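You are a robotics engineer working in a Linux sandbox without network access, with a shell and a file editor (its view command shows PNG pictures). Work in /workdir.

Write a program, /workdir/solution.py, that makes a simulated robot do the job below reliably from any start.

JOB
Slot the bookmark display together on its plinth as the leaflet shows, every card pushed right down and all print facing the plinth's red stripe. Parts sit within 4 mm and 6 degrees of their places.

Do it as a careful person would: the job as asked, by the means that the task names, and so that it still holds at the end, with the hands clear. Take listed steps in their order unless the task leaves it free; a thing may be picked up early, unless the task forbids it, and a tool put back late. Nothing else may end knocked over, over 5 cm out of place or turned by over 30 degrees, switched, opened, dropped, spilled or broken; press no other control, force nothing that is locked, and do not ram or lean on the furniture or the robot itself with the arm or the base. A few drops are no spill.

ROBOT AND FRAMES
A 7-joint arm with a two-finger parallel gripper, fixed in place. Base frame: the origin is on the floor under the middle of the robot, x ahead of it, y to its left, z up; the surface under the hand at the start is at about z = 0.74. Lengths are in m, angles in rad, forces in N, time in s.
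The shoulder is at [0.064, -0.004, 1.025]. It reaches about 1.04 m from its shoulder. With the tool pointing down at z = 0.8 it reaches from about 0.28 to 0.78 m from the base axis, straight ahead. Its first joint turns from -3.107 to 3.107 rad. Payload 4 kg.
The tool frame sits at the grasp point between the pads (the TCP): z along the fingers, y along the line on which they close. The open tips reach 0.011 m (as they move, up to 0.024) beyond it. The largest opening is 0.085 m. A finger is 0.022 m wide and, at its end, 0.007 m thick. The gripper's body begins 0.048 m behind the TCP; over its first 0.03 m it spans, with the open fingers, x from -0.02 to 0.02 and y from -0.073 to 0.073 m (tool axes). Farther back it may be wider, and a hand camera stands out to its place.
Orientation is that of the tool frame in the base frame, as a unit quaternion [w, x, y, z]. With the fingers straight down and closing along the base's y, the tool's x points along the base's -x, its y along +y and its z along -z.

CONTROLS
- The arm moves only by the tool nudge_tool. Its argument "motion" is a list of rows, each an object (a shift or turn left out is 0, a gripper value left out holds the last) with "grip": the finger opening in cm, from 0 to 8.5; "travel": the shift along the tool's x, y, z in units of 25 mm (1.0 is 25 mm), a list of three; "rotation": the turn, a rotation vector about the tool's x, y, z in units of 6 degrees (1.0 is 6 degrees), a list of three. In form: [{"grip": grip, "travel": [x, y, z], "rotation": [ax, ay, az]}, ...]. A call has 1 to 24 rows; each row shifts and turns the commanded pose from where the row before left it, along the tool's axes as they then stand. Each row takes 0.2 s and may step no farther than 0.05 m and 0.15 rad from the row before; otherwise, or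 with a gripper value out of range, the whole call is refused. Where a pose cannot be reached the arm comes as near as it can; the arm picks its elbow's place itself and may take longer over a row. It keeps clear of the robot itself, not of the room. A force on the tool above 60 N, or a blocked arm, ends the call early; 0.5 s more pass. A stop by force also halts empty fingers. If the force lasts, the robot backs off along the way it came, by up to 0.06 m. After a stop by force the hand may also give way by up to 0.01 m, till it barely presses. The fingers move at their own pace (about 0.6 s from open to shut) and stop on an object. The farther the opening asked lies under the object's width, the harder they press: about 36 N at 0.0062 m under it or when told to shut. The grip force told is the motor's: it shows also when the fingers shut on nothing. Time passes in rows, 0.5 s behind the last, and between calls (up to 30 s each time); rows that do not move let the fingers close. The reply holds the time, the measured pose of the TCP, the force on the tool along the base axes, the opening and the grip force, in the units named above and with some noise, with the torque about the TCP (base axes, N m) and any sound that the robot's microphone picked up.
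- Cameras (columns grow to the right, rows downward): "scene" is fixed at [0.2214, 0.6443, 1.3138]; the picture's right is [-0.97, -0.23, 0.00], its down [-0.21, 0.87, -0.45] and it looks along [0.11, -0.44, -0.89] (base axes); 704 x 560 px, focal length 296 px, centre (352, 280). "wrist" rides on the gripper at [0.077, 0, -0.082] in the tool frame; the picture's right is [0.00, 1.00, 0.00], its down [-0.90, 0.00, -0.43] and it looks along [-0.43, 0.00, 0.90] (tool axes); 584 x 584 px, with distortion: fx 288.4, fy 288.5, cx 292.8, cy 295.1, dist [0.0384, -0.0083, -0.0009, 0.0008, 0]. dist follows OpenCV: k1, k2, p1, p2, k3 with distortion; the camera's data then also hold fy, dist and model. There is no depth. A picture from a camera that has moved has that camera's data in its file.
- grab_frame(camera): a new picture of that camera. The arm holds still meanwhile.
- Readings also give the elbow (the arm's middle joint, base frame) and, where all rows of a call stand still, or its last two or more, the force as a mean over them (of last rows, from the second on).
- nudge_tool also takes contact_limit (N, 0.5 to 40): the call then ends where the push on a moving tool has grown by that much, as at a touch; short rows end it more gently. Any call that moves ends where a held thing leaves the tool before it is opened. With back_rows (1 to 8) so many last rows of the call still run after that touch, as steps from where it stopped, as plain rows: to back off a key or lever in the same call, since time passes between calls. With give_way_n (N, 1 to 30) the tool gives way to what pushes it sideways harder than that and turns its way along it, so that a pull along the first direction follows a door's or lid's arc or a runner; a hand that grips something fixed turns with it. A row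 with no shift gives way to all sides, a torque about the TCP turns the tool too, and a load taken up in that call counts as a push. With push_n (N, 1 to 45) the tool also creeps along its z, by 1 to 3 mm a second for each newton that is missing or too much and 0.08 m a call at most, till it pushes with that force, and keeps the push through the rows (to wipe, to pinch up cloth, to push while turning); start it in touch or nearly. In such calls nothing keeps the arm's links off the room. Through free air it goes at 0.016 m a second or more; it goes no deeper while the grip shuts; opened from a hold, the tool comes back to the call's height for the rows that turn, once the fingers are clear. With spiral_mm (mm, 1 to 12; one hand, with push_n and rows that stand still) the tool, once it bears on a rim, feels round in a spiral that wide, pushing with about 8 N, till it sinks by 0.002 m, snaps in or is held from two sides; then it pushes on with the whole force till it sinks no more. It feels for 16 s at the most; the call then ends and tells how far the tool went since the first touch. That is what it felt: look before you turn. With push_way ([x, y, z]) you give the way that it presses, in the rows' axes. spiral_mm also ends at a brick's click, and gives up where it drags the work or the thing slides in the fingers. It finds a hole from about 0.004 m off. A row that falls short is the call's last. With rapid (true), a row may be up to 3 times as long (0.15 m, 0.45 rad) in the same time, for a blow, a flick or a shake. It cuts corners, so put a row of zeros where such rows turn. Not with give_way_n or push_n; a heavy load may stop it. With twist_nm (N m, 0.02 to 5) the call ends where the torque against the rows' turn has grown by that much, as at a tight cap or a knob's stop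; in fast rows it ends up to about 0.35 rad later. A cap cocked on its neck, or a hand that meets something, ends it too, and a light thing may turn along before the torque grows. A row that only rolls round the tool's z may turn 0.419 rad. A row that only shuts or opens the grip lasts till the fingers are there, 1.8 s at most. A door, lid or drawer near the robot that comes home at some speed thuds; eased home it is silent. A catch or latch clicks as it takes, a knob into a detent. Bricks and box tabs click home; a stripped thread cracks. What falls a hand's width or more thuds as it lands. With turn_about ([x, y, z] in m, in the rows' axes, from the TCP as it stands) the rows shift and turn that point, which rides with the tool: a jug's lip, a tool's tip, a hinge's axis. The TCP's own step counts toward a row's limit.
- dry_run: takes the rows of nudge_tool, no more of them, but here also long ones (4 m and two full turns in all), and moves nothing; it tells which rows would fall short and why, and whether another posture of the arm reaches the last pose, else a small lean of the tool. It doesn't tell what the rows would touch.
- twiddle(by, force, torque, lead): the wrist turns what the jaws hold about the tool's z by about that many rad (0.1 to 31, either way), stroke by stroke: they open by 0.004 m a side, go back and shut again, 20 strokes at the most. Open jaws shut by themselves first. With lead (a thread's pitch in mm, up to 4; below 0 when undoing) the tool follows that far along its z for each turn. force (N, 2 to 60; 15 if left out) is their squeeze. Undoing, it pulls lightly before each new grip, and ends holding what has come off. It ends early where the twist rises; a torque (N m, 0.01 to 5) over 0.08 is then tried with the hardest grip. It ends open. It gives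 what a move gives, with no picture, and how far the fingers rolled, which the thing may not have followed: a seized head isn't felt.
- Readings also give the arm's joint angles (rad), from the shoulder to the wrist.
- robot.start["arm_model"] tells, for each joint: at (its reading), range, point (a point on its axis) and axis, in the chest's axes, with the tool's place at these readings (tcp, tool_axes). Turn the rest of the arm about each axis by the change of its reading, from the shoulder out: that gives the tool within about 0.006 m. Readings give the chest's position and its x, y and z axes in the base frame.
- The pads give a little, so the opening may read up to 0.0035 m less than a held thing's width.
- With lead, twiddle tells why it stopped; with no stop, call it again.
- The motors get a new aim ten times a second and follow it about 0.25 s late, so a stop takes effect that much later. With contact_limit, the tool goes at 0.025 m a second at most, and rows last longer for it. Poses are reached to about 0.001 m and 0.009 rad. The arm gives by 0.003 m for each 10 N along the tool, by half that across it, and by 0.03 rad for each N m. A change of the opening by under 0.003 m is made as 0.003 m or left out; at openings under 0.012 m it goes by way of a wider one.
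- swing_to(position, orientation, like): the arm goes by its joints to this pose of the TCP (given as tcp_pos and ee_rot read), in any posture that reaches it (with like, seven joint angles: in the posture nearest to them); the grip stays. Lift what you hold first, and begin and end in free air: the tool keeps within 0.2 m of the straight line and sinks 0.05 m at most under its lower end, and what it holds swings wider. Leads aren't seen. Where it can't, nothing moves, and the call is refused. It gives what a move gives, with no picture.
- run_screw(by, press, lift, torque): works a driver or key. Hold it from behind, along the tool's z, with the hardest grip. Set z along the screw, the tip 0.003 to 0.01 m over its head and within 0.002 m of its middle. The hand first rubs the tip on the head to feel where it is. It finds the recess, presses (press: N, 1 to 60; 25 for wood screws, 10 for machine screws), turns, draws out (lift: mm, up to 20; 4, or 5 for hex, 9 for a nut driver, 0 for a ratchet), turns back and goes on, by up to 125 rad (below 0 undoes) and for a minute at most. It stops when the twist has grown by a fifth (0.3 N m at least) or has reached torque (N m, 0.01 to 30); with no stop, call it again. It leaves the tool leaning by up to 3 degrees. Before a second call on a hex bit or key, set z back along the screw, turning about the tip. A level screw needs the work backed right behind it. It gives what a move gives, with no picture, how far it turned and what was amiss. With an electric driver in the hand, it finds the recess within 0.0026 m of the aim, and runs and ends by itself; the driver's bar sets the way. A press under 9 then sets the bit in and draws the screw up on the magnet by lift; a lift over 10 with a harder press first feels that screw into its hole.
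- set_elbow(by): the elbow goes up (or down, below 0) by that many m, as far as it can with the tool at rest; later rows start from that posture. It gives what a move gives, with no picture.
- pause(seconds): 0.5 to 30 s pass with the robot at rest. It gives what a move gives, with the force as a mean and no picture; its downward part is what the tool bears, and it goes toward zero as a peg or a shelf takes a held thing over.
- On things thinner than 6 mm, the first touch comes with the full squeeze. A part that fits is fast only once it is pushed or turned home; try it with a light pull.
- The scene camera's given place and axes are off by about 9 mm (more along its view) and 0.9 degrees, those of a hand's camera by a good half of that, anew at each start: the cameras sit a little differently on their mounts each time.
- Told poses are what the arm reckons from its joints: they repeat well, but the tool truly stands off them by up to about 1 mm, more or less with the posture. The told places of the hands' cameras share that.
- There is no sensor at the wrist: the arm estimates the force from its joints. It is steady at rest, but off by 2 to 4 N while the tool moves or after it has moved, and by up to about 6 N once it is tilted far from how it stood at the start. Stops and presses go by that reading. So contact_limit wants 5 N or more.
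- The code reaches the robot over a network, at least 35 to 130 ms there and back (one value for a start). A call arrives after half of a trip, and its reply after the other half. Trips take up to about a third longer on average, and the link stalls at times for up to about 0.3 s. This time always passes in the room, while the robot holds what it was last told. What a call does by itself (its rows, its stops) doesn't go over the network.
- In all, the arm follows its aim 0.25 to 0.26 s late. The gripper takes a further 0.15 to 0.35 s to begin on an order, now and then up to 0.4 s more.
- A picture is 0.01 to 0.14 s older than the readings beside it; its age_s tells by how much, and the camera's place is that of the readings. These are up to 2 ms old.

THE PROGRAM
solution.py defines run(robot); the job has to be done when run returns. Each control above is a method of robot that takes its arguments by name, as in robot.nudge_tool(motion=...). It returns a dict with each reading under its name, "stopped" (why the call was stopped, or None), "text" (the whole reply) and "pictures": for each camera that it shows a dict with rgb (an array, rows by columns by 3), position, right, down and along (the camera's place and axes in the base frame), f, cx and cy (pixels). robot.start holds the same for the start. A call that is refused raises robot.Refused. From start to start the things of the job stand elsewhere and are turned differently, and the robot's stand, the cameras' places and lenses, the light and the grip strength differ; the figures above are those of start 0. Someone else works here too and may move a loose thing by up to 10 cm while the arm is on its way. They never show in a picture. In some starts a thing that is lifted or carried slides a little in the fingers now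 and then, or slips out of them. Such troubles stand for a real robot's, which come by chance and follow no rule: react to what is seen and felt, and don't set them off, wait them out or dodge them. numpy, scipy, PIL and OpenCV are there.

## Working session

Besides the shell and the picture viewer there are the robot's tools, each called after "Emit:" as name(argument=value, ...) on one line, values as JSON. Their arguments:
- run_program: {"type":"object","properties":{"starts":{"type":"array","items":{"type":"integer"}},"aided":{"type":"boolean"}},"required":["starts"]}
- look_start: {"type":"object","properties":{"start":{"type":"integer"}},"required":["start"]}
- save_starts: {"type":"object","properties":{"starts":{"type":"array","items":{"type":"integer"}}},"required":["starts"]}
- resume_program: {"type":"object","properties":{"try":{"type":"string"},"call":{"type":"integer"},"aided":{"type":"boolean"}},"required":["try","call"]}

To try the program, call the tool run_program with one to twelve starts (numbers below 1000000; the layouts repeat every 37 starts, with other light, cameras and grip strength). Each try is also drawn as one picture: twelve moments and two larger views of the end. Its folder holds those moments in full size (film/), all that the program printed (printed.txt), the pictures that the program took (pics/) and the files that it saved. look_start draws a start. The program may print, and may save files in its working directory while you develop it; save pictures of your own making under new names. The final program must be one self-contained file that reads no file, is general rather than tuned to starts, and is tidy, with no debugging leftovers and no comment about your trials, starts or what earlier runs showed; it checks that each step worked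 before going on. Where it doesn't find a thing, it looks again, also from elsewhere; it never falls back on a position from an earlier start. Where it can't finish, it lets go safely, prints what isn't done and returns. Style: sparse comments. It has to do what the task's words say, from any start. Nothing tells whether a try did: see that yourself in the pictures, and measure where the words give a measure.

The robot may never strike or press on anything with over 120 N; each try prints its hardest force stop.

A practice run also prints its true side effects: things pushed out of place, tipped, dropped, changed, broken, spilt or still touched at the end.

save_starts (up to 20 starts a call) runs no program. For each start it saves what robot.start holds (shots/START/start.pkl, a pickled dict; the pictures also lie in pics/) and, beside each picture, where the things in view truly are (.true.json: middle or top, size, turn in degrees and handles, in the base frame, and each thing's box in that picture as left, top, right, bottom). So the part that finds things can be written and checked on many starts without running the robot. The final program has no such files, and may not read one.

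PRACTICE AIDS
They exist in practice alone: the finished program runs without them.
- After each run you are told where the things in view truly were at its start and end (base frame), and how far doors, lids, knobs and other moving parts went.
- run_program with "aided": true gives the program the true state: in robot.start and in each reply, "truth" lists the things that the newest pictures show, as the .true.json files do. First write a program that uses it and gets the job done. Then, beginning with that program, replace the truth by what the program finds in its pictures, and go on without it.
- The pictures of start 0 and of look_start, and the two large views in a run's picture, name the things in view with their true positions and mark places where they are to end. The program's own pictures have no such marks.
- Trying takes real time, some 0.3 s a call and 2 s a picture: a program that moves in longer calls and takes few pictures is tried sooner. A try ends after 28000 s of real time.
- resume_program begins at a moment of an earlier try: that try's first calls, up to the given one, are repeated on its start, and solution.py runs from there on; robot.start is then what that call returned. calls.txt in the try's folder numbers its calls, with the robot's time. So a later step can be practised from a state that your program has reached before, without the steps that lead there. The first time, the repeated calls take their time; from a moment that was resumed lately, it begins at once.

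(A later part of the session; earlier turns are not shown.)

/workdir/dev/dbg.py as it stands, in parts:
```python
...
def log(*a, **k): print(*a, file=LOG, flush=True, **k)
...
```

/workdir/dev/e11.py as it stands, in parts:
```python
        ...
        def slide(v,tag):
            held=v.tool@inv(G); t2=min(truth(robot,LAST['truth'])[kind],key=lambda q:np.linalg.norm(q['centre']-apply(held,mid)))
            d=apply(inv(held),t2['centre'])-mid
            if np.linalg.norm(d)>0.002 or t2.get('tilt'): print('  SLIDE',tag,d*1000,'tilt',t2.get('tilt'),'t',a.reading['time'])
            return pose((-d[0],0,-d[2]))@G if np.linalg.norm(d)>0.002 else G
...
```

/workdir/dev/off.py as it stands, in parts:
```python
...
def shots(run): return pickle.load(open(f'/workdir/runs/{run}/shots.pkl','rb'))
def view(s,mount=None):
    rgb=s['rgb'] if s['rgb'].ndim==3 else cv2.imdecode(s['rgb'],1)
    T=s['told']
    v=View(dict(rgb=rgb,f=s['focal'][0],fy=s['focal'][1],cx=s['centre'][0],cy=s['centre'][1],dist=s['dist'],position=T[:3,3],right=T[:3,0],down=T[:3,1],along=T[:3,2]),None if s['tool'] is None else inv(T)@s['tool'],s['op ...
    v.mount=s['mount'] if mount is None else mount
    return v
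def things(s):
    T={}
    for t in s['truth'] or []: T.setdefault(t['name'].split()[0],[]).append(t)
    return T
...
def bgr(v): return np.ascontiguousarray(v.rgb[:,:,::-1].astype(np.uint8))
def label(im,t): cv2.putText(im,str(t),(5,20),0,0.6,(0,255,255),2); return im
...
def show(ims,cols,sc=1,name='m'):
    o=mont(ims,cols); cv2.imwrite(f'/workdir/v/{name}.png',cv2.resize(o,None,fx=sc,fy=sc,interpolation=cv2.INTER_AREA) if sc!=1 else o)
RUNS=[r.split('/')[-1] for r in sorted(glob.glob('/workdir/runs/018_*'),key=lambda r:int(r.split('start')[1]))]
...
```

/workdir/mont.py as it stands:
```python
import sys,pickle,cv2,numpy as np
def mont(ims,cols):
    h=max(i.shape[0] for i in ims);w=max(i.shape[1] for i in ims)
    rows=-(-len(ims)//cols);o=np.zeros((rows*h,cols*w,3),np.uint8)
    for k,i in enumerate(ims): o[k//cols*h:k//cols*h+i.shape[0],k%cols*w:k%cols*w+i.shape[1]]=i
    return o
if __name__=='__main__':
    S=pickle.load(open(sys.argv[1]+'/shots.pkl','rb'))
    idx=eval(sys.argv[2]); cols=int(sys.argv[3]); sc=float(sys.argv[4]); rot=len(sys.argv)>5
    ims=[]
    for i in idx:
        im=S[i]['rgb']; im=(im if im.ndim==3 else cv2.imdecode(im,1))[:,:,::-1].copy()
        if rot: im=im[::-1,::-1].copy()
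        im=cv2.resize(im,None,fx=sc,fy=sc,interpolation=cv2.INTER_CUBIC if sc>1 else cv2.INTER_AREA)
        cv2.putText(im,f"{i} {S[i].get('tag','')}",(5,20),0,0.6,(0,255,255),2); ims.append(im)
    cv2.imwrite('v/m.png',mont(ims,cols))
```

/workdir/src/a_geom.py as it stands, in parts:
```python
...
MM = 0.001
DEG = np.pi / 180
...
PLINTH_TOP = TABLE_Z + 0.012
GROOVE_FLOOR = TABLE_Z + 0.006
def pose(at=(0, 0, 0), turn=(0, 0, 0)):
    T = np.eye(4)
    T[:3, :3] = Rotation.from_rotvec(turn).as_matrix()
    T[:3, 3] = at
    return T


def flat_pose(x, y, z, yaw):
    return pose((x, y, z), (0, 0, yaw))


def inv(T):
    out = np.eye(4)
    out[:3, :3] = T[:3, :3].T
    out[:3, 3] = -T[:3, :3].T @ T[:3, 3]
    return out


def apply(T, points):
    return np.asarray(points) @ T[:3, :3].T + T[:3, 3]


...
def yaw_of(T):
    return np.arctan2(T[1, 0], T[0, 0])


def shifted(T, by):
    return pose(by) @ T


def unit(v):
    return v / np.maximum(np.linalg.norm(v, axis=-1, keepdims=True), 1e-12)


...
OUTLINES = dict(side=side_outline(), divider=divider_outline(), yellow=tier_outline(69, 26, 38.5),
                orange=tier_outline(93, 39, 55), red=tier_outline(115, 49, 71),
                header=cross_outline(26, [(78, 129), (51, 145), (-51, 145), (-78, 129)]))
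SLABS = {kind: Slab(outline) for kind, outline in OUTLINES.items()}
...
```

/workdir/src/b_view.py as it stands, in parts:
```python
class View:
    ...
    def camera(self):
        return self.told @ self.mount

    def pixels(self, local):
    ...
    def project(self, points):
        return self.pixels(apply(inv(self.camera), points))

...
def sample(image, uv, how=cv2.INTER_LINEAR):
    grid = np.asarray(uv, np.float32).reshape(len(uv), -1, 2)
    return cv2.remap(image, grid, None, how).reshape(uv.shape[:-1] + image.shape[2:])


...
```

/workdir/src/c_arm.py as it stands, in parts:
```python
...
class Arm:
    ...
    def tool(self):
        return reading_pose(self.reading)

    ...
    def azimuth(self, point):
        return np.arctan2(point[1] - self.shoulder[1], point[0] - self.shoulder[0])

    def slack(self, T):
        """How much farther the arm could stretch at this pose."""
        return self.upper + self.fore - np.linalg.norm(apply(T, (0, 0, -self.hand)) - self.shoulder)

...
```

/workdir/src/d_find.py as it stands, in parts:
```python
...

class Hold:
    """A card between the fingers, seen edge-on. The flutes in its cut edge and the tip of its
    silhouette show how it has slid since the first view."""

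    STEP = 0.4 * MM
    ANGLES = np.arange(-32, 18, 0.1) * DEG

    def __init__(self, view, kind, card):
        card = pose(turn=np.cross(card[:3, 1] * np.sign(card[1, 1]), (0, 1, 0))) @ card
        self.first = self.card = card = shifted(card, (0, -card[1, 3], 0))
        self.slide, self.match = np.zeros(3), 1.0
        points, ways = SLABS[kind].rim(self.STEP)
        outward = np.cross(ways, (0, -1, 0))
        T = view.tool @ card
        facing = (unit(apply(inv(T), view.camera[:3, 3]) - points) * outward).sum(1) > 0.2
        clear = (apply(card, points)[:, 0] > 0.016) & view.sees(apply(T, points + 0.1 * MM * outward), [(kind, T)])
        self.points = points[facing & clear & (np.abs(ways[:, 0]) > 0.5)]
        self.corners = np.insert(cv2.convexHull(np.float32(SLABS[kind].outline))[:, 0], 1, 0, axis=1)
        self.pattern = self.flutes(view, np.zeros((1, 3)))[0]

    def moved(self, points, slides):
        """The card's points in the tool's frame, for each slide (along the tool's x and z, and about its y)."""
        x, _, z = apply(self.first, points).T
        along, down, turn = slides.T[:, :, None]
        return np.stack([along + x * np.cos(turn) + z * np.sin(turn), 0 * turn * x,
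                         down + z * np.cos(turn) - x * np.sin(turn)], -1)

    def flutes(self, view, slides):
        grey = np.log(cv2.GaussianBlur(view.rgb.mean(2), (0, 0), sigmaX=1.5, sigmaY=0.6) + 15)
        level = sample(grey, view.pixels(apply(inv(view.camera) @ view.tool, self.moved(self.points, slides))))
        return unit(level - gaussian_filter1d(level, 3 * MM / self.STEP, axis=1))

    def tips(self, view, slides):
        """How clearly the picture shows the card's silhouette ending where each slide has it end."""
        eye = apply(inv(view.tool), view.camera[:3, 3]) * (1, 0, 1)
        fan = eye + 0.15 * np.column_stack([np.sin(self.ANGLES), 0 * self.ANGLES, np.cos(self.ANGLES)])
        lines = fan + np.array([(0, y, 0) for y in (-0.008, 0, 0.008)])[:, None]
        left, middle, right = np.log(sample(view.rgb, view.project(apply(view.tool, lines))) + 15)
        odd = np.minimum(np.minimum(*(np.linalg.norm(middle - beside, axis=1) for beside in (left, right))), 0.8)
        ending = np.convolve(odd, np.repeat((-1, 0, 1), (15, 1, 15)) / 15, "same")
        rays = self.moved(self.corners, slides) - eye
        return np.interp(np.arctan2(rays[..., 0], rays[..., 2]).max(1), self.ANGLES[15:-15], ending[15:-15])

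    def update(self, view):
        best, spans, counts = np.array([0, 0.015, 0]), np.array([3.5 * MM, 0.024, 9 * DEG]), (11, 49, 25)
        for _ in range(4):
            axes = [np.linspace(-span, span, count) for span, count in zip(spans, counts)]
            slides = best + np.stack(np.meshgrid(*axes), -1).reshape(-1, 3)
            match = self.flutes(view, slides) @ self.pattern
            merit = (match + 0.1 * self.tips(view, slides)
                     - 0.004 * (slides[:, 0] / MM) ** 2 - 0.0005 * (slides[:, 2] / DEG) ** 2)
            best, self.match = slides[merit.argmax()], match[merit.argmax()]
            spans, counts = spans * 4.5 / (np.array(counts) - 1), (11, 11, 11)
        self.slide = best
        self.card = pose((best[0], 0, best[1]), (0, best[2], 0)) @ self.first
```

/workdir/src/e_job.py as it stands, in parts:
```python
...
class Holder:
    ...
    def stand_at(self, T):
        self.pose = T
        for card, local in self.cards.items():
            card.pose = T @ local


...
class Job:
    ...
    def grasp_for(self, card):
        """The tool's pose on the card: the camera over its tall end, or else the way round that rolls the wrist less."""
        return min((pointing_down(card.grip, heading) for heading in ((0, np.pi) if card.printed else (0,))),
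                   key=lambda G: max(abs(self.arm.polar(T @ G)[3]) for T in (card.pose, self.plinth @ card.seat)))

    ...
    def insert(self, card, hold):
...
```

```bash
cd /workdir && sed -n '/===== header/,$p' runs/022_start27/log.txt | cut -c1-170 | head -32; grep REACH runs/022_*/log.txt | cut -c1-170; echo ------34; sed -n '/===== divider/,$p' runs/022_start34/log.txt | cut -c1-170 | head -52
```

```text
===== header
[57] close_look<locate<g t=262.6 call=155
    fit header 1 0.81 249 [-3.   1.2 -2.3  0.  -0.   0.8] true[0.2 0.1 1.8] yaw 0.2 tilt 0/0
  locate -> None
[58] grab<g<place t=264.6 call=157
    fit header 1 0.77 115 [-0.1 -0.6 -0.1 -0.  -0.   0. ] true[ 0.3  0.7 -0.4] yaw 0.2 tilt 0/0
[59] grab<g<place t=269.3 call=160
  grab -> ok
[60] watch<lift<g t=270.8 call=162
    hold 0.51 n=166 [-4.1 31.   2.1] true[ 4.2  0.6 33.6] yaw 0.4 tilt 5/5
  lift -> False
[61] close_look<locate<g t=279.1 call=169
    fit header 1 0.79 250 [-2.2 10.2 -1.8  0.  -0.  -0.2] true[0.2 0.3 1.3] yaw 0.5 tilt 0/0
  locate -> None
[62] grab<g<place t=281.0 call=171
    fit header 1 0.76 123 [-0.3  0.  -0.1 -0.  -0.  -0. ] true[ 0.5  0.3 -0.4] yaw 0.5 tilt 0/0
[63] grab<g<place t=285.6 call=174
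  grab -> ok
[64] watch<lift<g t=287.1 call=176
    hold 0.59 n=167 [ 1.6 24.9 -4.3] true[-0.1  0.2 29.1] yaw -0.2 tilt 8/7
  lift -> False
[65] close_look<locate<g t=294.8 call=183
    fit header 1 0.11 335 [-0.1 12.7 -0.1  0.   0.  -4.8] true[  6.6 -77.5 -50.4] yaw 5.3 tilt 0/90
[66] crossview<find_holders<locate t=297.7 call=185
[67] overview<find_holders<locate t=301.9 call=187
[68] overview<find_holders<locate t=306.4 call=189
[69] crossview<find_holders<locate t=311.3 call=191
    fit header 5 0.13 610 [-6.  -8.9 -0.1 -0.   0.  -5.9] true[249.5 214.1 -50.4] yaw 50.9 tilt 0/90
    fit header 5 0.42 485 [11.6  5.6 -0.1 -0.   0.   0.7] true[ 231.  -164.1  -50.4] yaw -12.7 tilt 0/90
    fit header 5 0.19 704 [-13.5  -6.7  -0.   -0.    0.    8.2] true[-288.9   25.7  -50.5] yaw -167.2 tilt 0/90
    fit header 5 0.16 501 [ 5.   5.8  0.  -0.  -0.   1.9] true[182.2 255.8 -50.5] yaw 64.1 tilt 0/90
    nudge_tool 24 None tcp [0.54, 0.3419, 1.0234] F [-1.4, -1.7, 1.2] o 0.014 STOP None REACH
runs/022_start27/log.txt:    nudge_tool 19 None tcp [0.4308, 0.3954, 1.0426] F [0.2, -2.4, 0.8] o 0.0136 STOP None REACH
runs/022_start27/log.txt:    nudge_tool 24 None tcp [0.54, 0.3419, 1.0234] F [-1.4, -1.7, 1.2] o 0.014 STOP None REACH
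runs/022_start27/log.txt:    nudge_tool 24 None tcp [0.5397, 0.3417, 1.0228] F [-0.3, -1.7, 1.8] o 0.014 STOP None REACH
runs/022_start34/log.txt:    nudge_tool 24 None tcp [0.2315, 0.3791, 1.0194] F [0.5, 1.0, 0.6] o 0.014 STOP None REACH
------34
===== divider
[50] close_look<locate<g t=272.5 call=143
    fit divider 1 0.92 327 [ 0.8 -1.3 -0.1 -0.   0.   0. ] true[-0.2  0.7 -0.4] yaw -0.2 tilt 0/0
  locate -> None
[51] grab<g<place t=274.0 call=145
    fit divider 1 0.93 191 [ 0.3 -0.2 -0.1 -0.   0.   0.8] true[-0.5  1.  -0.4] yaw -1.0 tilt 0/0
[52] grab<g<place t=278.6 call=148
  grab -> ok
[53] watch<lift<g t=279.9 call=150
    hold 1.00 n=70 [-0.  -0.1 -0.1] true[-0.2  0.6  0.1] yaw 0.0 tilt 0/0
  lift -> True
[54] watch<sight<g t=287.9 call=153
    hold 1.00 n=70 [-0.2  0.2  0. ] true[ 0.   0.  -0.2] yaw -0.0 tilt 0/0
    fit plinth 6 0.85 1583 [-0.9 -0.3 -0.9 -0.   0.   0.2] true[0.7 0.3 0.9] yaw -0.2 tilt 0/0
  sight -> True
  carry -> None
[55] watch<sight<g t=290.4 call=155
    hold 0.99 n=70 [-0.1  0.1 -0. ] true[-0.4 -0.4  0.1] yaw -0.1 tilt 0/0
    fit plinth 6 0.84 1422 [ 0.4  0.2 -0.8 -0.   0.   0.1] true[0.3 0.  0.8] yaw -0.3 tilt 0/0
  sight -> True
    nudge_tool 22 15 tcp [0.2812, 0.3601, 0.8691] F [-0.2, 1.1, 3.8] o 0.0039 STOP stopped in row 22: the force on the tool changed by as much as was asked; the commanded
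[56] watch<press<g t=297.6 call=158
    hold 1.00 n=70 [-0.   0.   0.3] true[-0.3 -0.1  0.2] yaw -0.1 tilt 0/0
    gap 3.5 F [-0.2  1.1  3.8]
[57] watch<press<g t=315.1 call=160
    hold 0.99 n=70 [ 0.4 -0.6  0.1] true[-0.4 -0.2 -0.4] yaw -0.0 tilt 0/0
    gap 3.9 F [ 2.  -3.4 11.4]
    nudge_tool 2 15 tcp [0.2795, 0.3608, 0.8691] F [0.8, -1.7, 2.8] o 0.0039 STOP stopped in row 2: the force on the tool changed by as much as was asked; the commanded p
[58] watch<press<g t=316.6 call=162
    hold 1.00 n=70 [ 0.1 -0.3  0.3] true[-0.9 -0.1 -0.1] yaw 0.0 tilt 0/0
    gap 3.6 F [ 0.8 -1.7  2.8]
  press -> False
[59] watch<sight<g t=322.3 call=164
    hold 1.00 n=70 [-0.1 -0.1  0.3] true[-0.4 -0.   0.1] yaw -0.1 tilt 0/0
    fit plinth 6 0.82 1448 [ 0.7  0.4 -1.3 -0.   0.   0. ] true[ 0.2 -1.2  1.3] yaw -0.3 tilt 0/0
  sight -> True
    nudge_tool 22 15 tcp [0.279, 0.3607, 0.8694] F [-1.5, 0.1, 1.8] o 0.0039 STOP stopped in row 22: the force on the tool changed by as much as was asked; the commanded 
[60] watch<press<g t=329.4 call=167
    hold 1.00 n=70 [-0.1 -0.1  0.6] true[-0.5 -0.5 -0.2] yaw -0.1 tilt 0/0
    gap 3.9 F [-1.5  0.1  1.8]
[61] watch<press<g t=346.8 call=169
    hold 1.00 n=70 [-0.1 -0.   0.4] true[-0.   0.   0.2] yaw 0.3 tilt 1/1
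    gap 3.8 F [3.2 0.6 6.9]
    nudge_tool 2 15 tcp [0.2807, 0.3593, 0.8691] F [0.2, 0.0, 0.3] o 0.0039 STOP stopped in row 2: the force on the tool changed by as much as was asked; the commanded po
[62] watch<press<g t=348.3 call=171
    hold 0.99 n=70 [ 0.  -0.2  0.4] true[-0.7 -0.3  0. ] yaw 0.3 tilt 0/0
    gap 3.9 F [0.2 0.  0.3]
  press -> False
[63] watch<sight<g t=354.2 call=173
    hold 0.99 n=70 [-0.2  0.   0.4] true[ 0.1 -0.4  0.5] yaw -0.2 tilt 0/0
    fit plinth 6 0.83 1462 [-0.5 -0.8 -0.9 -0.   0.  -1.4] true[ 0.7 -0.3  0.9] yaw 0.1 tilt 0/0
  sight -> True
```

```bash
cd /workdir && cat > /tmp/sh2.py <<'E'
exec(open('/workdir/dev/off.py').read())
ims=[]
for a in sys.argv[3:]:
    run,idx=a.split(':'); S=shots(run)
    for i in map(int,idx.split(',')):
        s=S[i]; im=bgr(view(s)); ims.append(label(cv2.resize(im,(584,584)) if im.shape[0]!=584 else im,f"{run[9:]}:{i} {s['tag']}"))
show(ims,int(sys.argv[1]),float(sys.argv[2]))
E
python /tmp/sh2.py 4 0.75 022_start0:19,20,21,25 022_start27:59,60,63,64 022_start19:18,29,30 022_start34:56
```

```text
(no output)
```

View /workdir/v/m.png

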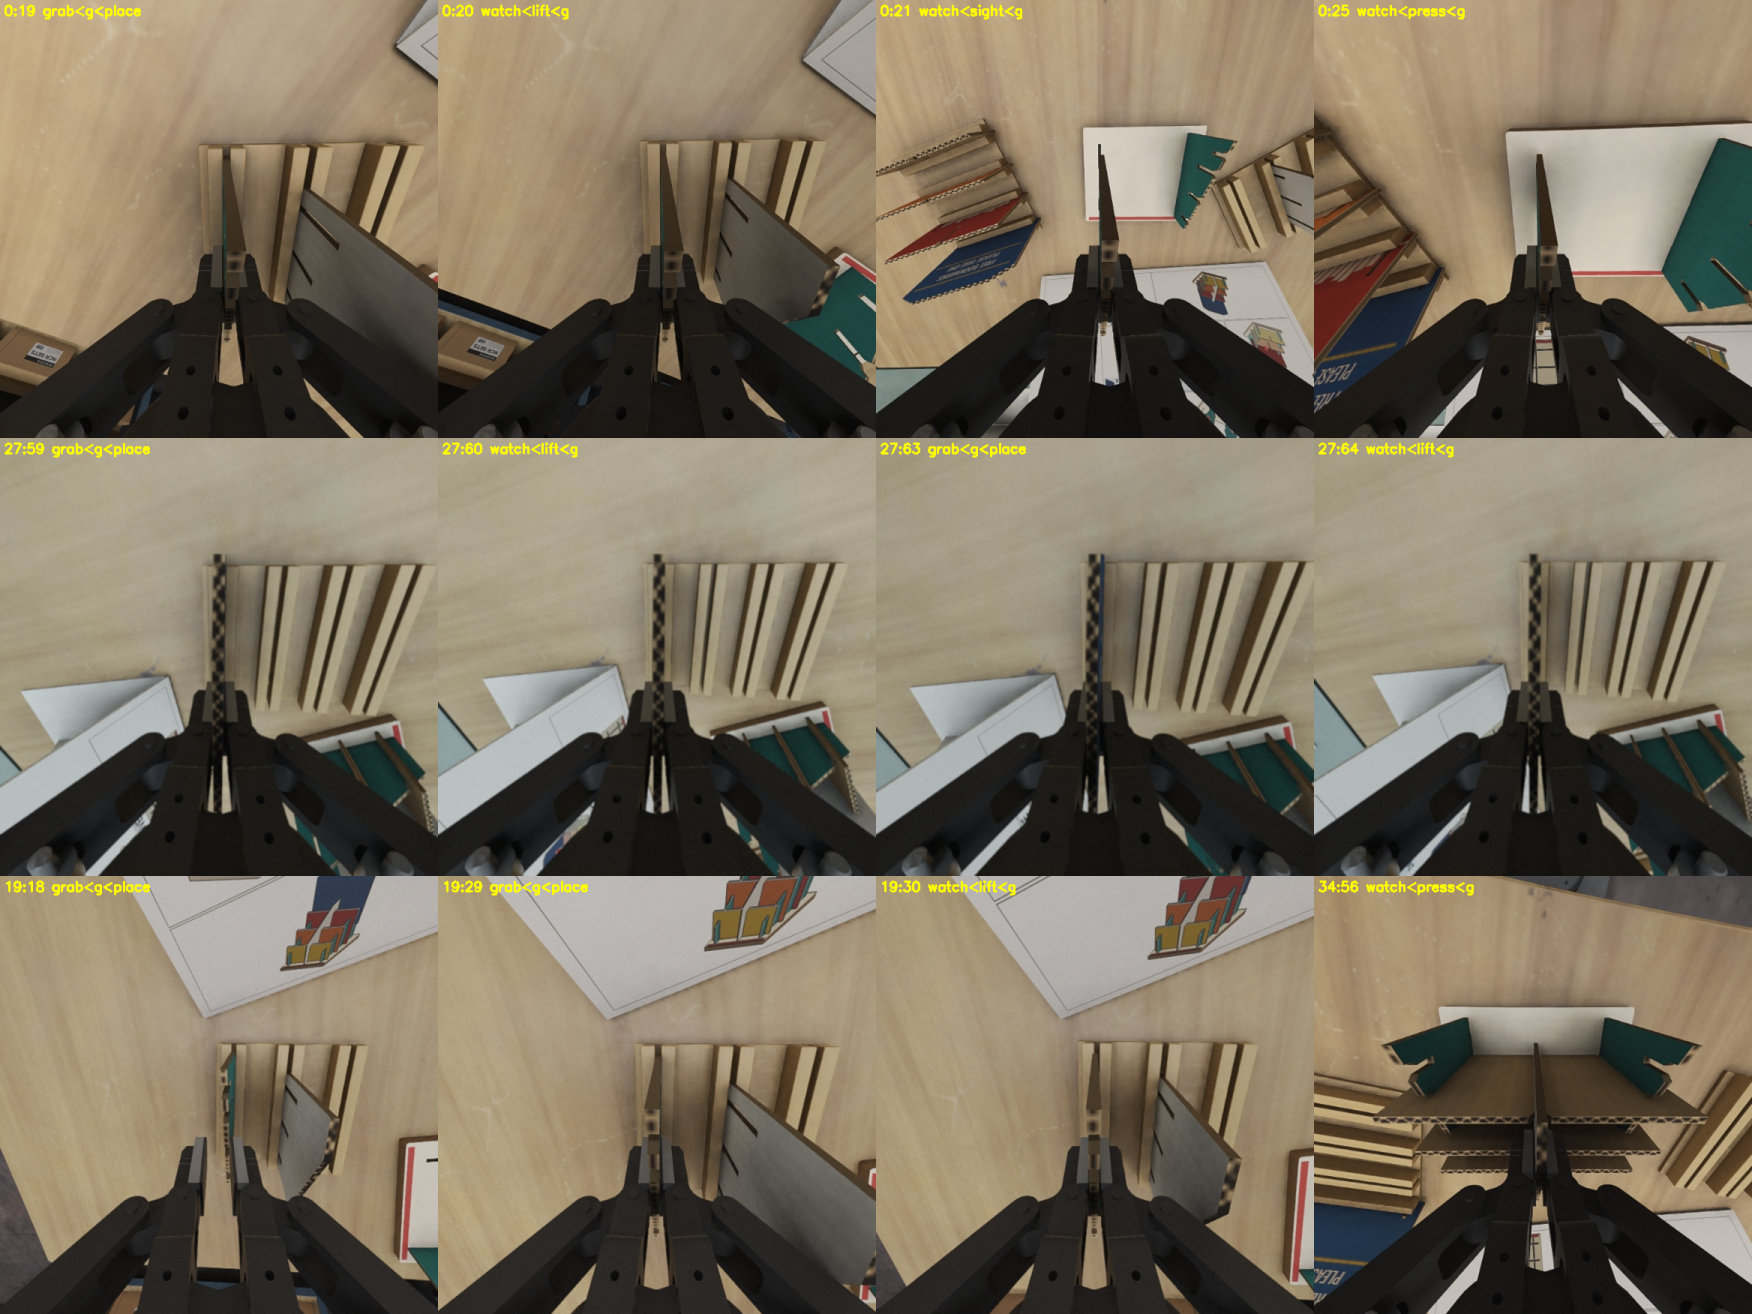

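```bash
cd /workdir && cat > /tmp/sh3.py <<'E'
exec(open('/workdir/dev/off.py').read())
ims=[]
for a in sys.argv[1:]:
    run,idx=a.split(':'); S=shots(run)
    for i in map(int,idx.split(',')):
        s=S[i]; im=bgr(view(s))[130:490,252:342]; ims.append(label(cv2.resize(im,None,fx=2.2,fy=2.2,interpolation=cv2.INTER_CUBIC),f"{run[9:]}:{i}"))
cv2.imwrite('/workdir/v/m.png',np.hstack(ims))
E
python /tmp/sh3.py 022_start0:19,22 018_start8:8,10 018_start1:8,10 020_start0:9 022_start27:59,60
```

```text
(no output)
```

View /workdir/v/m.png

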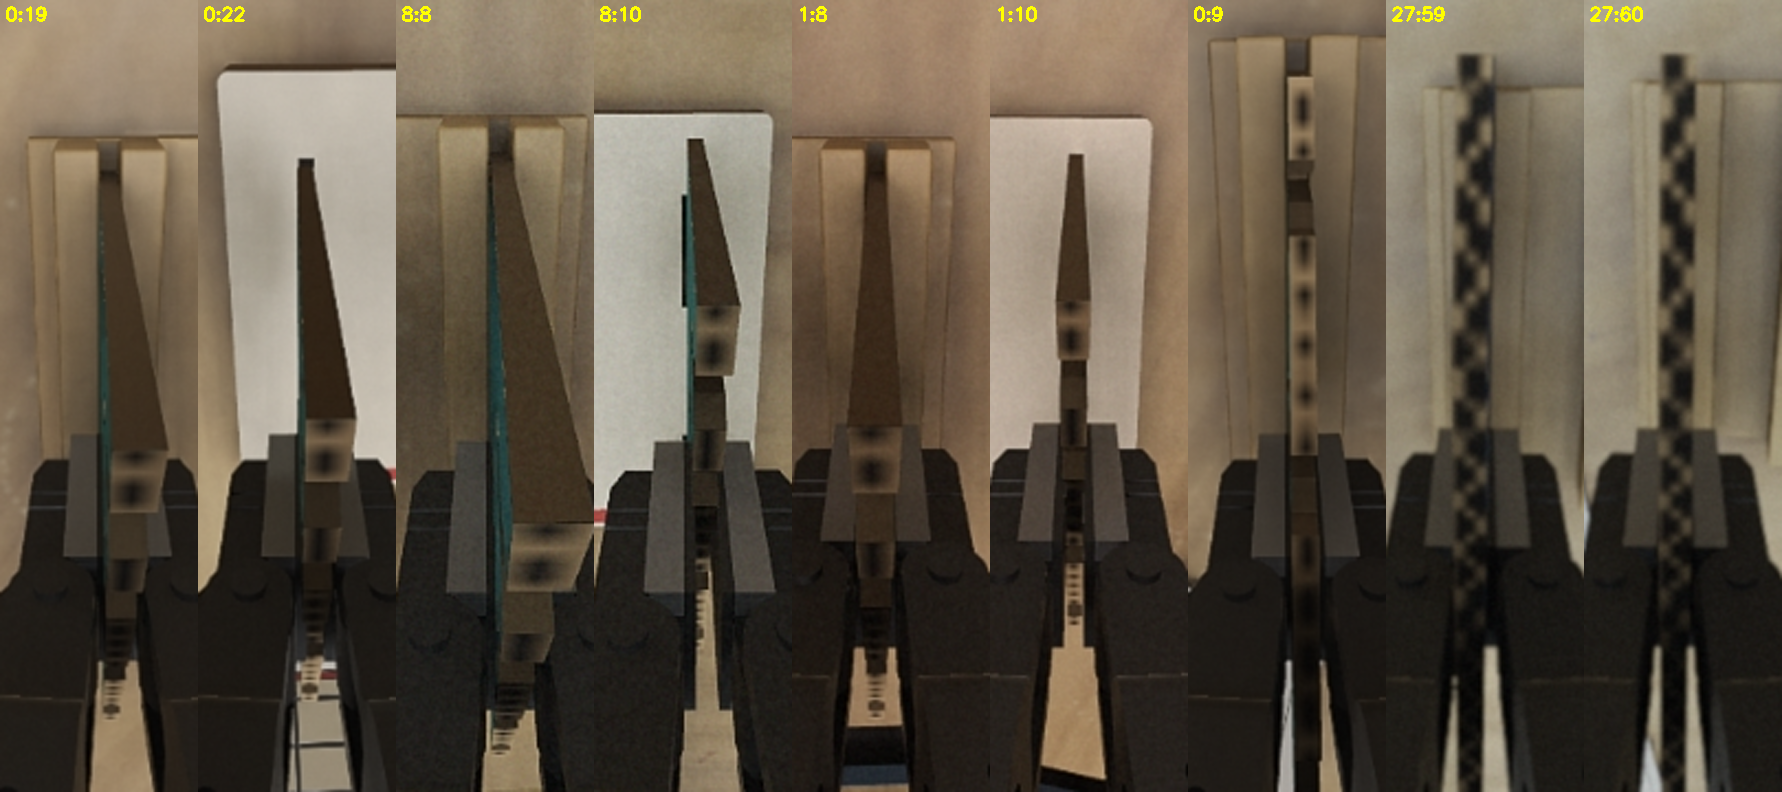

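```bash
cd /workdir && python - <<'E'
s=open('src/d_find.py').read()
i=s.index('class Hold:')
s=s[:i]+'''class Hold:
    """A card between the fingers, seen edge-on. The flutes and corners of its cut edge, and the tip of
    its silhouette, show how it has slid since the first view.

    A slide is a shift along the tool's x, y and z and a turn about its y."""

    ANGLES = np.arange(-48, 18, 0.1) * DEG
    LIKELY = np.array([PX * MM, PY * MM, PZ, PT * DEG])

    def __init__(self, view, kind, card):
        card = pose(turn=np.cross(card[:3, 1] * np.sign(card[1, 1]), (0, 1, 0))) @ card
        self.first = self.card = card = shifted(card, (0, -card[1, 3], 0))
        self.slide, self.match = np.zeros(4), 1.0
        self.corners = apply(card, np.insert(SLABS[kind].outline, 1, 0, axis=1))
        self.eye = apply(inv(view.tool), view.camera[:3, 3]) * (1, 0, 1)
        rim = apply(card, SLABS[kind].rim(0.05 * MM)[0])
        bins = np.round(self.bearing(rim) / (0.25 * DEG))
        order = np.lexsort((np.linalg.norm(rim - self.eye, axis=1), bins))
        band = rim[order[np.unique(bins[order], return_index=True)[1]]][:-5]
        band = band[(band[:, 0] > 0.016) & (self.bearing(band) > AMIN*DEG)]
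        self.band = band + np.array([(0, y, 0) for y in (-MM, 0, MM)])[:, None]
        self.pattern = self.patterns(view, self.slide[None])[0]

    def bearing(self, points):
        rays = points - self.eye
        return np.arctan2(rays[..., 0], rays[..., 2])

    @staticmethod
    def moved(points, slides):
        x, y, z = points.reshape(-1, 3).T.astype(np.float32)
        along, across, down, turn = slides.T[:, :, None].astype(np.float32)
        return np.stack([along + x * np.cos(turn) + z * np.sin(turn), across + y,
                         down + z * np.cos(turn) - x * np.sin(turn)], -1)

    def patterns(self, view, slides):
        grey = np.log(cv2.GaussianBlur(view.rgb.mean(2), (0, 0), 0.8) + 15)
        level = sample(grey, view.pixels(apply(inv(view.camera) @ view.tool, self.moved(self.band, slides))))
        level = level.reshape(-1, self.band.shape[1])
        return unit((level - cv2.GaussianBlur(level, (0, 1), HP)).reshape(len(slides), -1))

    def tips(self, view, slides):
        """How clearly the picture shows the card's silhouette ending where each slide has it end."""
        fan = self.eye + 0.15 * np.column_stack([np.sin(self.ANGLES), 0 * self.ANGLES, np.cos(self.ANGLES)])
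        lines = fan + np.array([(0, y, 0) for y in (-0.008, 0, 0.008)])[:, None]
        left, middle, right = np.log(sample(view.rgb, view.project(apply(view.tool, lines))) + 15)
        odd = np.minimum(np.minimum(*(np.linalg.norm(middle - beside, axis=1) for beside in (left, right))), 0.8)
        ending = np.convolve(odd, np.repeat((-1, 0, 1), (15, 1, 15)) / 15, "same")
        return np.interp(self.bearing(self.moved(self.corners, slides)).max(1), self.ANGLES[15:-15], ending[15:-15])

    def update(self, view):
        def merits(slides):
            match = self.patterns(view, slides) @ self.pattern
            return match + TIPW * self.tips(view, slides) - 0.01 * np.sum((slides / self.LIKELY) ** 2, 1), match

        def grid(spans, counts):
            return np.stack(np.meshgrid(*map(np.linspace, -spans, spans, counts)), -1).reshape(-1, 4)

        slides = grid(np.array([1.5 * MM, 0, 0.024, 8 * DEG]), (5, 1, 61, 21)) + (0, 0, 0.015, 0)
        slides = np.vstack([self.slide, slides[np.argsort(-merits(slides)[0])[:KEEP]]])
        for size in (1, 1, 0.5, 0.5, 0.25, 0.25, 0.12):
            steps = grid(size * np.array([0.5 * MM, 0.4 * MM, 0.5 * MM, 0.5 * DEG]), (3, 3, 3, 3))
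            near = slides[:, None] + steps
            merit, match = (values.reshape(len(slides), -1) for values in merits(near.reshape(-1, 4)))
            slides = near[np.arange(len(slides)), merit.argmax(1)]
        self.slide, self.match = slides[merit.max(1).argmax()], match.flat[merit.argmax()]
        self.card = pose(self.slide[:3] * (1, 0, 1), (0, self.slide[3], 0)) @ self.first
'''
s=s.replace('class Hold:','PX,PY,PZ,PT,HP,TIPW,KEEP,AMIN=1.5,1,0.03,4,10,0.25,12,-48\nclass Hold:')
open('src/d_find.py','w').write(s)
E
cat > /tmp/mkcases.py <<'E'
exec(open('/workdir/dev/off.py').read())
def card_from(t):
    k=t['name'].split()[0]
    o=SLABS[k].outline; mid=(o.min(0)+o.max(0))/2
    return flat_pose(*t['centre'][:2],0.746-o[:,1].min(),(t['yaw']+(90 if k in('side','divider') else 0))*DEG)@pose((-mid[0],0,0))
cases=[]
for run in RUNS:
    S=shots(run)
    for i,s in enumerate(S):
        if not s['tag'].startswith('ref'): continue
        k=s['tag'].split()[1]
        t=min(things(s)[k],key=lambda q:np.linalg.norm(q['centre']-s['tool'][:3,3]))
        seq=[]
        for j in range(i+1,min(i+4,len(S))):
            if S[j]['tag'].split()[0] not in('high','hover','in'): break
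            seq.append((j,S[j]))
        if seq: cases.append((run,k,s,inv(s['tool'])@card_from(t),seq))
for run in [r.split('/')[-1] for p in sys.argv[1:] for r in sorted(glob.glob(f'/workdir/runs/{p}_*'))]:
    S=shots(run)
    for i,s in enumerate(S[:-1]):
        if s['tag'].startswith('grab') and s['opening']<0.008 and S[i+1]['tag'].startswith('watch'):
            k=s['card'].split()[0]; C=min([T for kk,T,pl in s['cards'] if kk==k and not pl],key=lambda T:np.linalg.norm(T[:3,3]-s['tool'][:3,3]))
            seq=[]
            for j in range(i+1,min(i+9,len(S))):
                if not S[j]['tag'].startswith('watch'): break
                seq.append((j,S[j]))
            cases.append((run,k,s,inv(s['tool'])@C,seq))
pickle.dump(cases,open('/tmp/cases.pkl','wb')); print(len(cases),sum(len(c[4]) for c in cases))
E
python /tmp/mkcases.py 022
cat > /tmp/t8.py <<'E'
exec(open('/workdir/dev/off.py').read())
from multiprocessing import Pool
cases=pickle.load(open('/tmp/cases.pkl','rb'))
for a in sys.argv[1:]: exec(a)
Hold.LIKELY=np.array([PX*MM,PY*MM,PZ,PT*DEG])
def one(n):
    run,k,s,H,seq=cases[n]; res=[]
    h=Hold(view(s),k,H); o=SLABS[k].outline; mid=np.insert((o.min(0)+o.max(0))/2,1,0)
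    for j,s2 in seq:
        v2=view(s2); t0=time.time(); h.update(v2); dt=time.time()-t0
        t2=min(things(s2)[k],key=lambda q:np.linalg.norm(q['centre']-v2.tool[:3,3]))
        T=v2.tool@h.card; d=apply(inv(T),t2['centre'])-mid
        res.append((run,f"{j} {s2['tag'][:12]}",k,h.match,d[0]*1e3,d[2]*1e3,np.degrees(np.arccos(T[2,2]))-t2.get('tilt',0),*(h.slide/(MM,MM,MM,DEG)),h.tips(v2,h.slide[None])[0],dt))
    return res
cv2.setNumThreads(1)
with Pool(2) as p: R=sum(p.map(one,range(len(cases))),[])
for k in OUTLINES:
    A=np.array([r[3:] for r in R if r[2]==k]); print(' ',k,len(A),'rms',np.sqrt((A[:,1:4]**2).mean(0)),'max',np.abs(A[:,1:4]).max(0),'match min',A[:,0].min().round(2),'t',A[:,-1].mean().round(2))
for r in R:
    if abs(r[4])>2 or abs(r[5])>2.2 or r[3]<0.75: print('    ',r[0],r[1],r[2],np.array(r[3:-1]))
E
OMP_NUM_THREADS=1 python /tmp/t8.py
```

```text
84 270
  side 103 rms [1.16 1.21 0.79] max [4.33 5.13 3.34] match min 0.45 t 0.48
  divider 36 rms [0.65 0.49 0.33] max [1.49 1.12 0.66] match min 0.91 t 0.41
  yellow 38 rms [0.47 0.35 0.56] max [1.03 0.76 1.66] match min 0.97 t 0.49
  orange 38 rms [0.54 0.41 0.35] max [1.21 0.89 0.99] match min 0.99 t 0.5
  red 32 rms [0.37 0.38 0.29] max [0.85 0.89 0.63] match min 0.99 t 0.46
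  header 23 rms [0.95 1.21 0.67] max [2.93 3.97 2.36] match min 0.9 t 0.62
     018_start0 15 high side side [ 0.83 -2.64  0.05  1.05  2.38 -0.1   4.72  2.1   0.72]
     018_start1 15 high side side [ 0.94 -2.46  0.14  1.38  2.06  0.15 -0.56  1.25  0.77]
     018_start2 9 high side side [ 0.59  0.03 -3.45  1.3  -0.25  0.2  18.7   1.3   0.76]
     018_start2 10 hover side side [ 0.6  -0.24 -4.24  1.31 -0.19  0.2  18.64  1.3   0.76]
     018_start2 11 in side side [ 0.59 -0.02 -3.22  0.6  -0.38  0.3  19.43  1.6   0.76]
     018_start4 10 hover side side [ 0.93  0.24 -2.99 -0.85  0.12 -0.15  3.34  0.27  0.78]
     018_start4 17 in side side [ 0.9  -0.99 -2.61  0.51  0.62 -0.25  9.2  -0.3   0.76]
     018_start6 15 high side side [ 0.94 -2.21  0.15  0.87  1.38 -0.1   0.03  0.86  0.48]
     018_start7 45 high header header [ 0.99  2.93 -2.27  2.36 -1.    0.05 -1.67 -2.4   0.24]
     018_start8 9 high side side [ 0.6  -1.57 -2.92  2.34  0.32 -1.15 25.89  2.4   0.78]
     018_start8 10 hover side side [ 0.45 -1.85 -2.25  2.63 -0.06 -0.25 27.02  2.59  0.76]
     018_start8 11 in side side [ 0.56 -1.97 -3.04  2.51  0.12 -1.2  26.2   2.52  0.78]
     018_start8 15 high side side [ 0.89 -1.52  5.13  3.34  2.06 -0.05  3.99  3.51  0.77]
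     018_start8 17 in side side [ 0.85 -2.42  0.08  1.55  2.5  -0.3   2.64  1.74  0.78]
     018_start9 15 high side side [ 0.94 -2.74  0.04  1.14  1.62 -0.15 -0.38  1.05  0.68]
     018_start12 15 high side side [ 0.94 -3.26 -1.21  1.13  2.69  0.   -1.11  1.25  0.58]
     022_start0 20 watch<lift<g side [ 0.93 -4.33 -0.57  1.8   2.81 -0.3  -0.59  1.73  0.35]
     022_start0 23 watch<press< side [ 0.74  0.34  1.84  0.11 -1.5   0.05  6.99  0.23  0.77]
     022_start19 30 watch<lift<g side [ 0.96  2.21  2.17 -0.07 -0.06  0.85  0.12  0.07 -0.  ]
     022_start27 12 watch<lift<g side [ 0.93 -3.76 -0.64  2.5   3.31 -0.1   5.72  2.42  0.6 ]
     022_start27 60 watch<lift<g header [ 0.97  1.67  2.72 -0.04 -0.38  0.8  -0.14 -0.56  0.75]
     022_start27 64 watch<lift<g header [ 0.9   1.48  3.97 -0.3  -0.56  1.25 -0.25 -0.94  0.67]
```

```bash
cd /workdir && cat > /tmp/t9.py <<'E'
exec(open('/workdir/dev/off.py').read())
import json
for n in range(37):
    st=pickle.load(open(f'shots/{n}/start.pkl','rb'))
    class R: start=st
    j=Job(R); a=j.arm
    d=sum([(lambda d: d if isinstance(d,list) else d.get('things',d))(json.load(open(f))) for f in glob.glob(f'shots/{n}/pics/*.true.json')],[])
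    T={t['name'].split()[0]:t for t in d}
    j.plinth=flat_pose(*T['display']['centre'][:2],PLINTH_TOP,T['display']['yaw']*DEG)
    j.holders[0].stand_at(flat_pose(*T['divider']['centre'][:2],GROOVE_FLOOR,(T['divider']['yaw']+90)*DEG)@pose((0.01,0,0)))
    j.holders[1].stand_at(flat_pose(*T['yellow']['centre'][:2],GROOVE_FLOOR,T['yellow']['yaw']*DEG)@pose((0,0.072,0)))
    out=''
    for c in j.cards:
        G=j.grasp_for(c); X=c.pose@G; P=j.plinth@c.seat@pose((0,0,c.entry+0.01))@G
        s0,s1,sp=a.slack(X)*1e3,a.slack(shifted(X,(0,0,0.03)))*1e3,a.slack(P)*1e3
        rad=np.cos(yaw_of(X)-a.azimuth(X[:3,3]))
        if min(s1,sp)<10: out+=f' | {c.name} pick {s0:.0f},{s1:.0f} radial {rad:.2f} hover {sp:.0f}'
    if out: print(n,out)
print(a.upper,a.fore,a.hand)
E
python /tmp/t9.py
```

```text
7  | side card 2 pick 5,0 radial 0.42 hover 150
13  | header pick 8,1 radial 0.44 hover 46
18  | side card 2 pick -2,-7 radial 0.57 hover 109
19  | side card 2 pick -35,-40 radial 0.77 hover 144 | divider pick 0,-6 radial 0.80 hover 147
27  | header pick -11,-17 radial 0.07 hover 46
0.42075824412600643 0.3145275822563102 0.30950008077543373
```

```bash
cd /workdir && cat > /tmp/t10.py <<'E'
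exec(open('/workdir/dev/off.py').read())
cases=pickle.load(open('/tmp/cases.pkl','rb'))
rows=[]
for run,k,s,H,seq in cases:
    for j,s2 in seq:
        if (run,j) in (('018_start2',10),('018_start8',10),('018_start4',10),('018_start1',10),('018_start4',17)):
            v=view(s); h=Hold(v,k,H); v2=view(s2); h.update(v2)
            g=np.stack(np.meshgrid(np.linspace(-2,2,11)*MM,[0],np.arange(0,34,0.4)*MM,np.arange(-4,4,0.3)*DEG),-1).reshape(-1,4)
            m=h.patterns(v2,g)@h.pattern; t=h.tips(v2,g); b=(m+0.25*t).argmax()
            print(run,j,h.band.shape,'found',h.slide/(MM,MM,MM,DEG),round(h.match,2),'dense',g[b]/(MM,MM,MM,DEG),m[b].round(2),t[b].round(2))
            wide=h.band[1][None]+np.array([(0,y,0) for y in np.linspace(-4,4,21)*MM])[:,None]
            for vv,sl in ((v,np.zeros(4)),(v2,h.slide),(v2,g[b])):
                uv=vv.pixels(apply(inv(vv.camera)@vv.tool,h.moved(wide,sl[None])[0])).reshape(21,-1,2)
                rows.append(cv2.resize(sample(vv.rgb,uv)[:,:,::-1].astype(np.uint8),(1200,60))); rows.append(np.full((2,1200,3),255,np.uint8))
            rows.append(np.full((12,1200,3),255,np.uint8))
cv2.imwrite('v/m.png',np.vstack(rows))
E
python /tmp/t10.py
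```

```text
018_start1 10 (3, 140, 3) found [-0.31 -0.1  28.    0.57] 0.92 dense [-0.4  0.  28.   0.5] 0.92 0.77
018_start2 10 (3, 146, 3) found [-0.19  0.2  18.64  1.3 ] 0.6 dense [-1.6  0.  22.4  2. ] 0.59 0.75
018_start4 10 (3, 146, 3) found [ 0.06 -0.15  3.49  0.3 ] 0.93 dense [-0.4  0.   4.4  0.5] 0.92 0.77
018_start4 17 (3, 146, 3) found [ 0.62 -0.25  9.2  -0.3 ] 0.9 dense [ 0.   0.  10.4 -0.1] 0.88 0.75
018_start8 10 (3, 149, 3) found [-0.06 -0.25 27.02  2.59] 0.45 dense [-0.4  0.  28.4  2.9] 0.44 0.75
```

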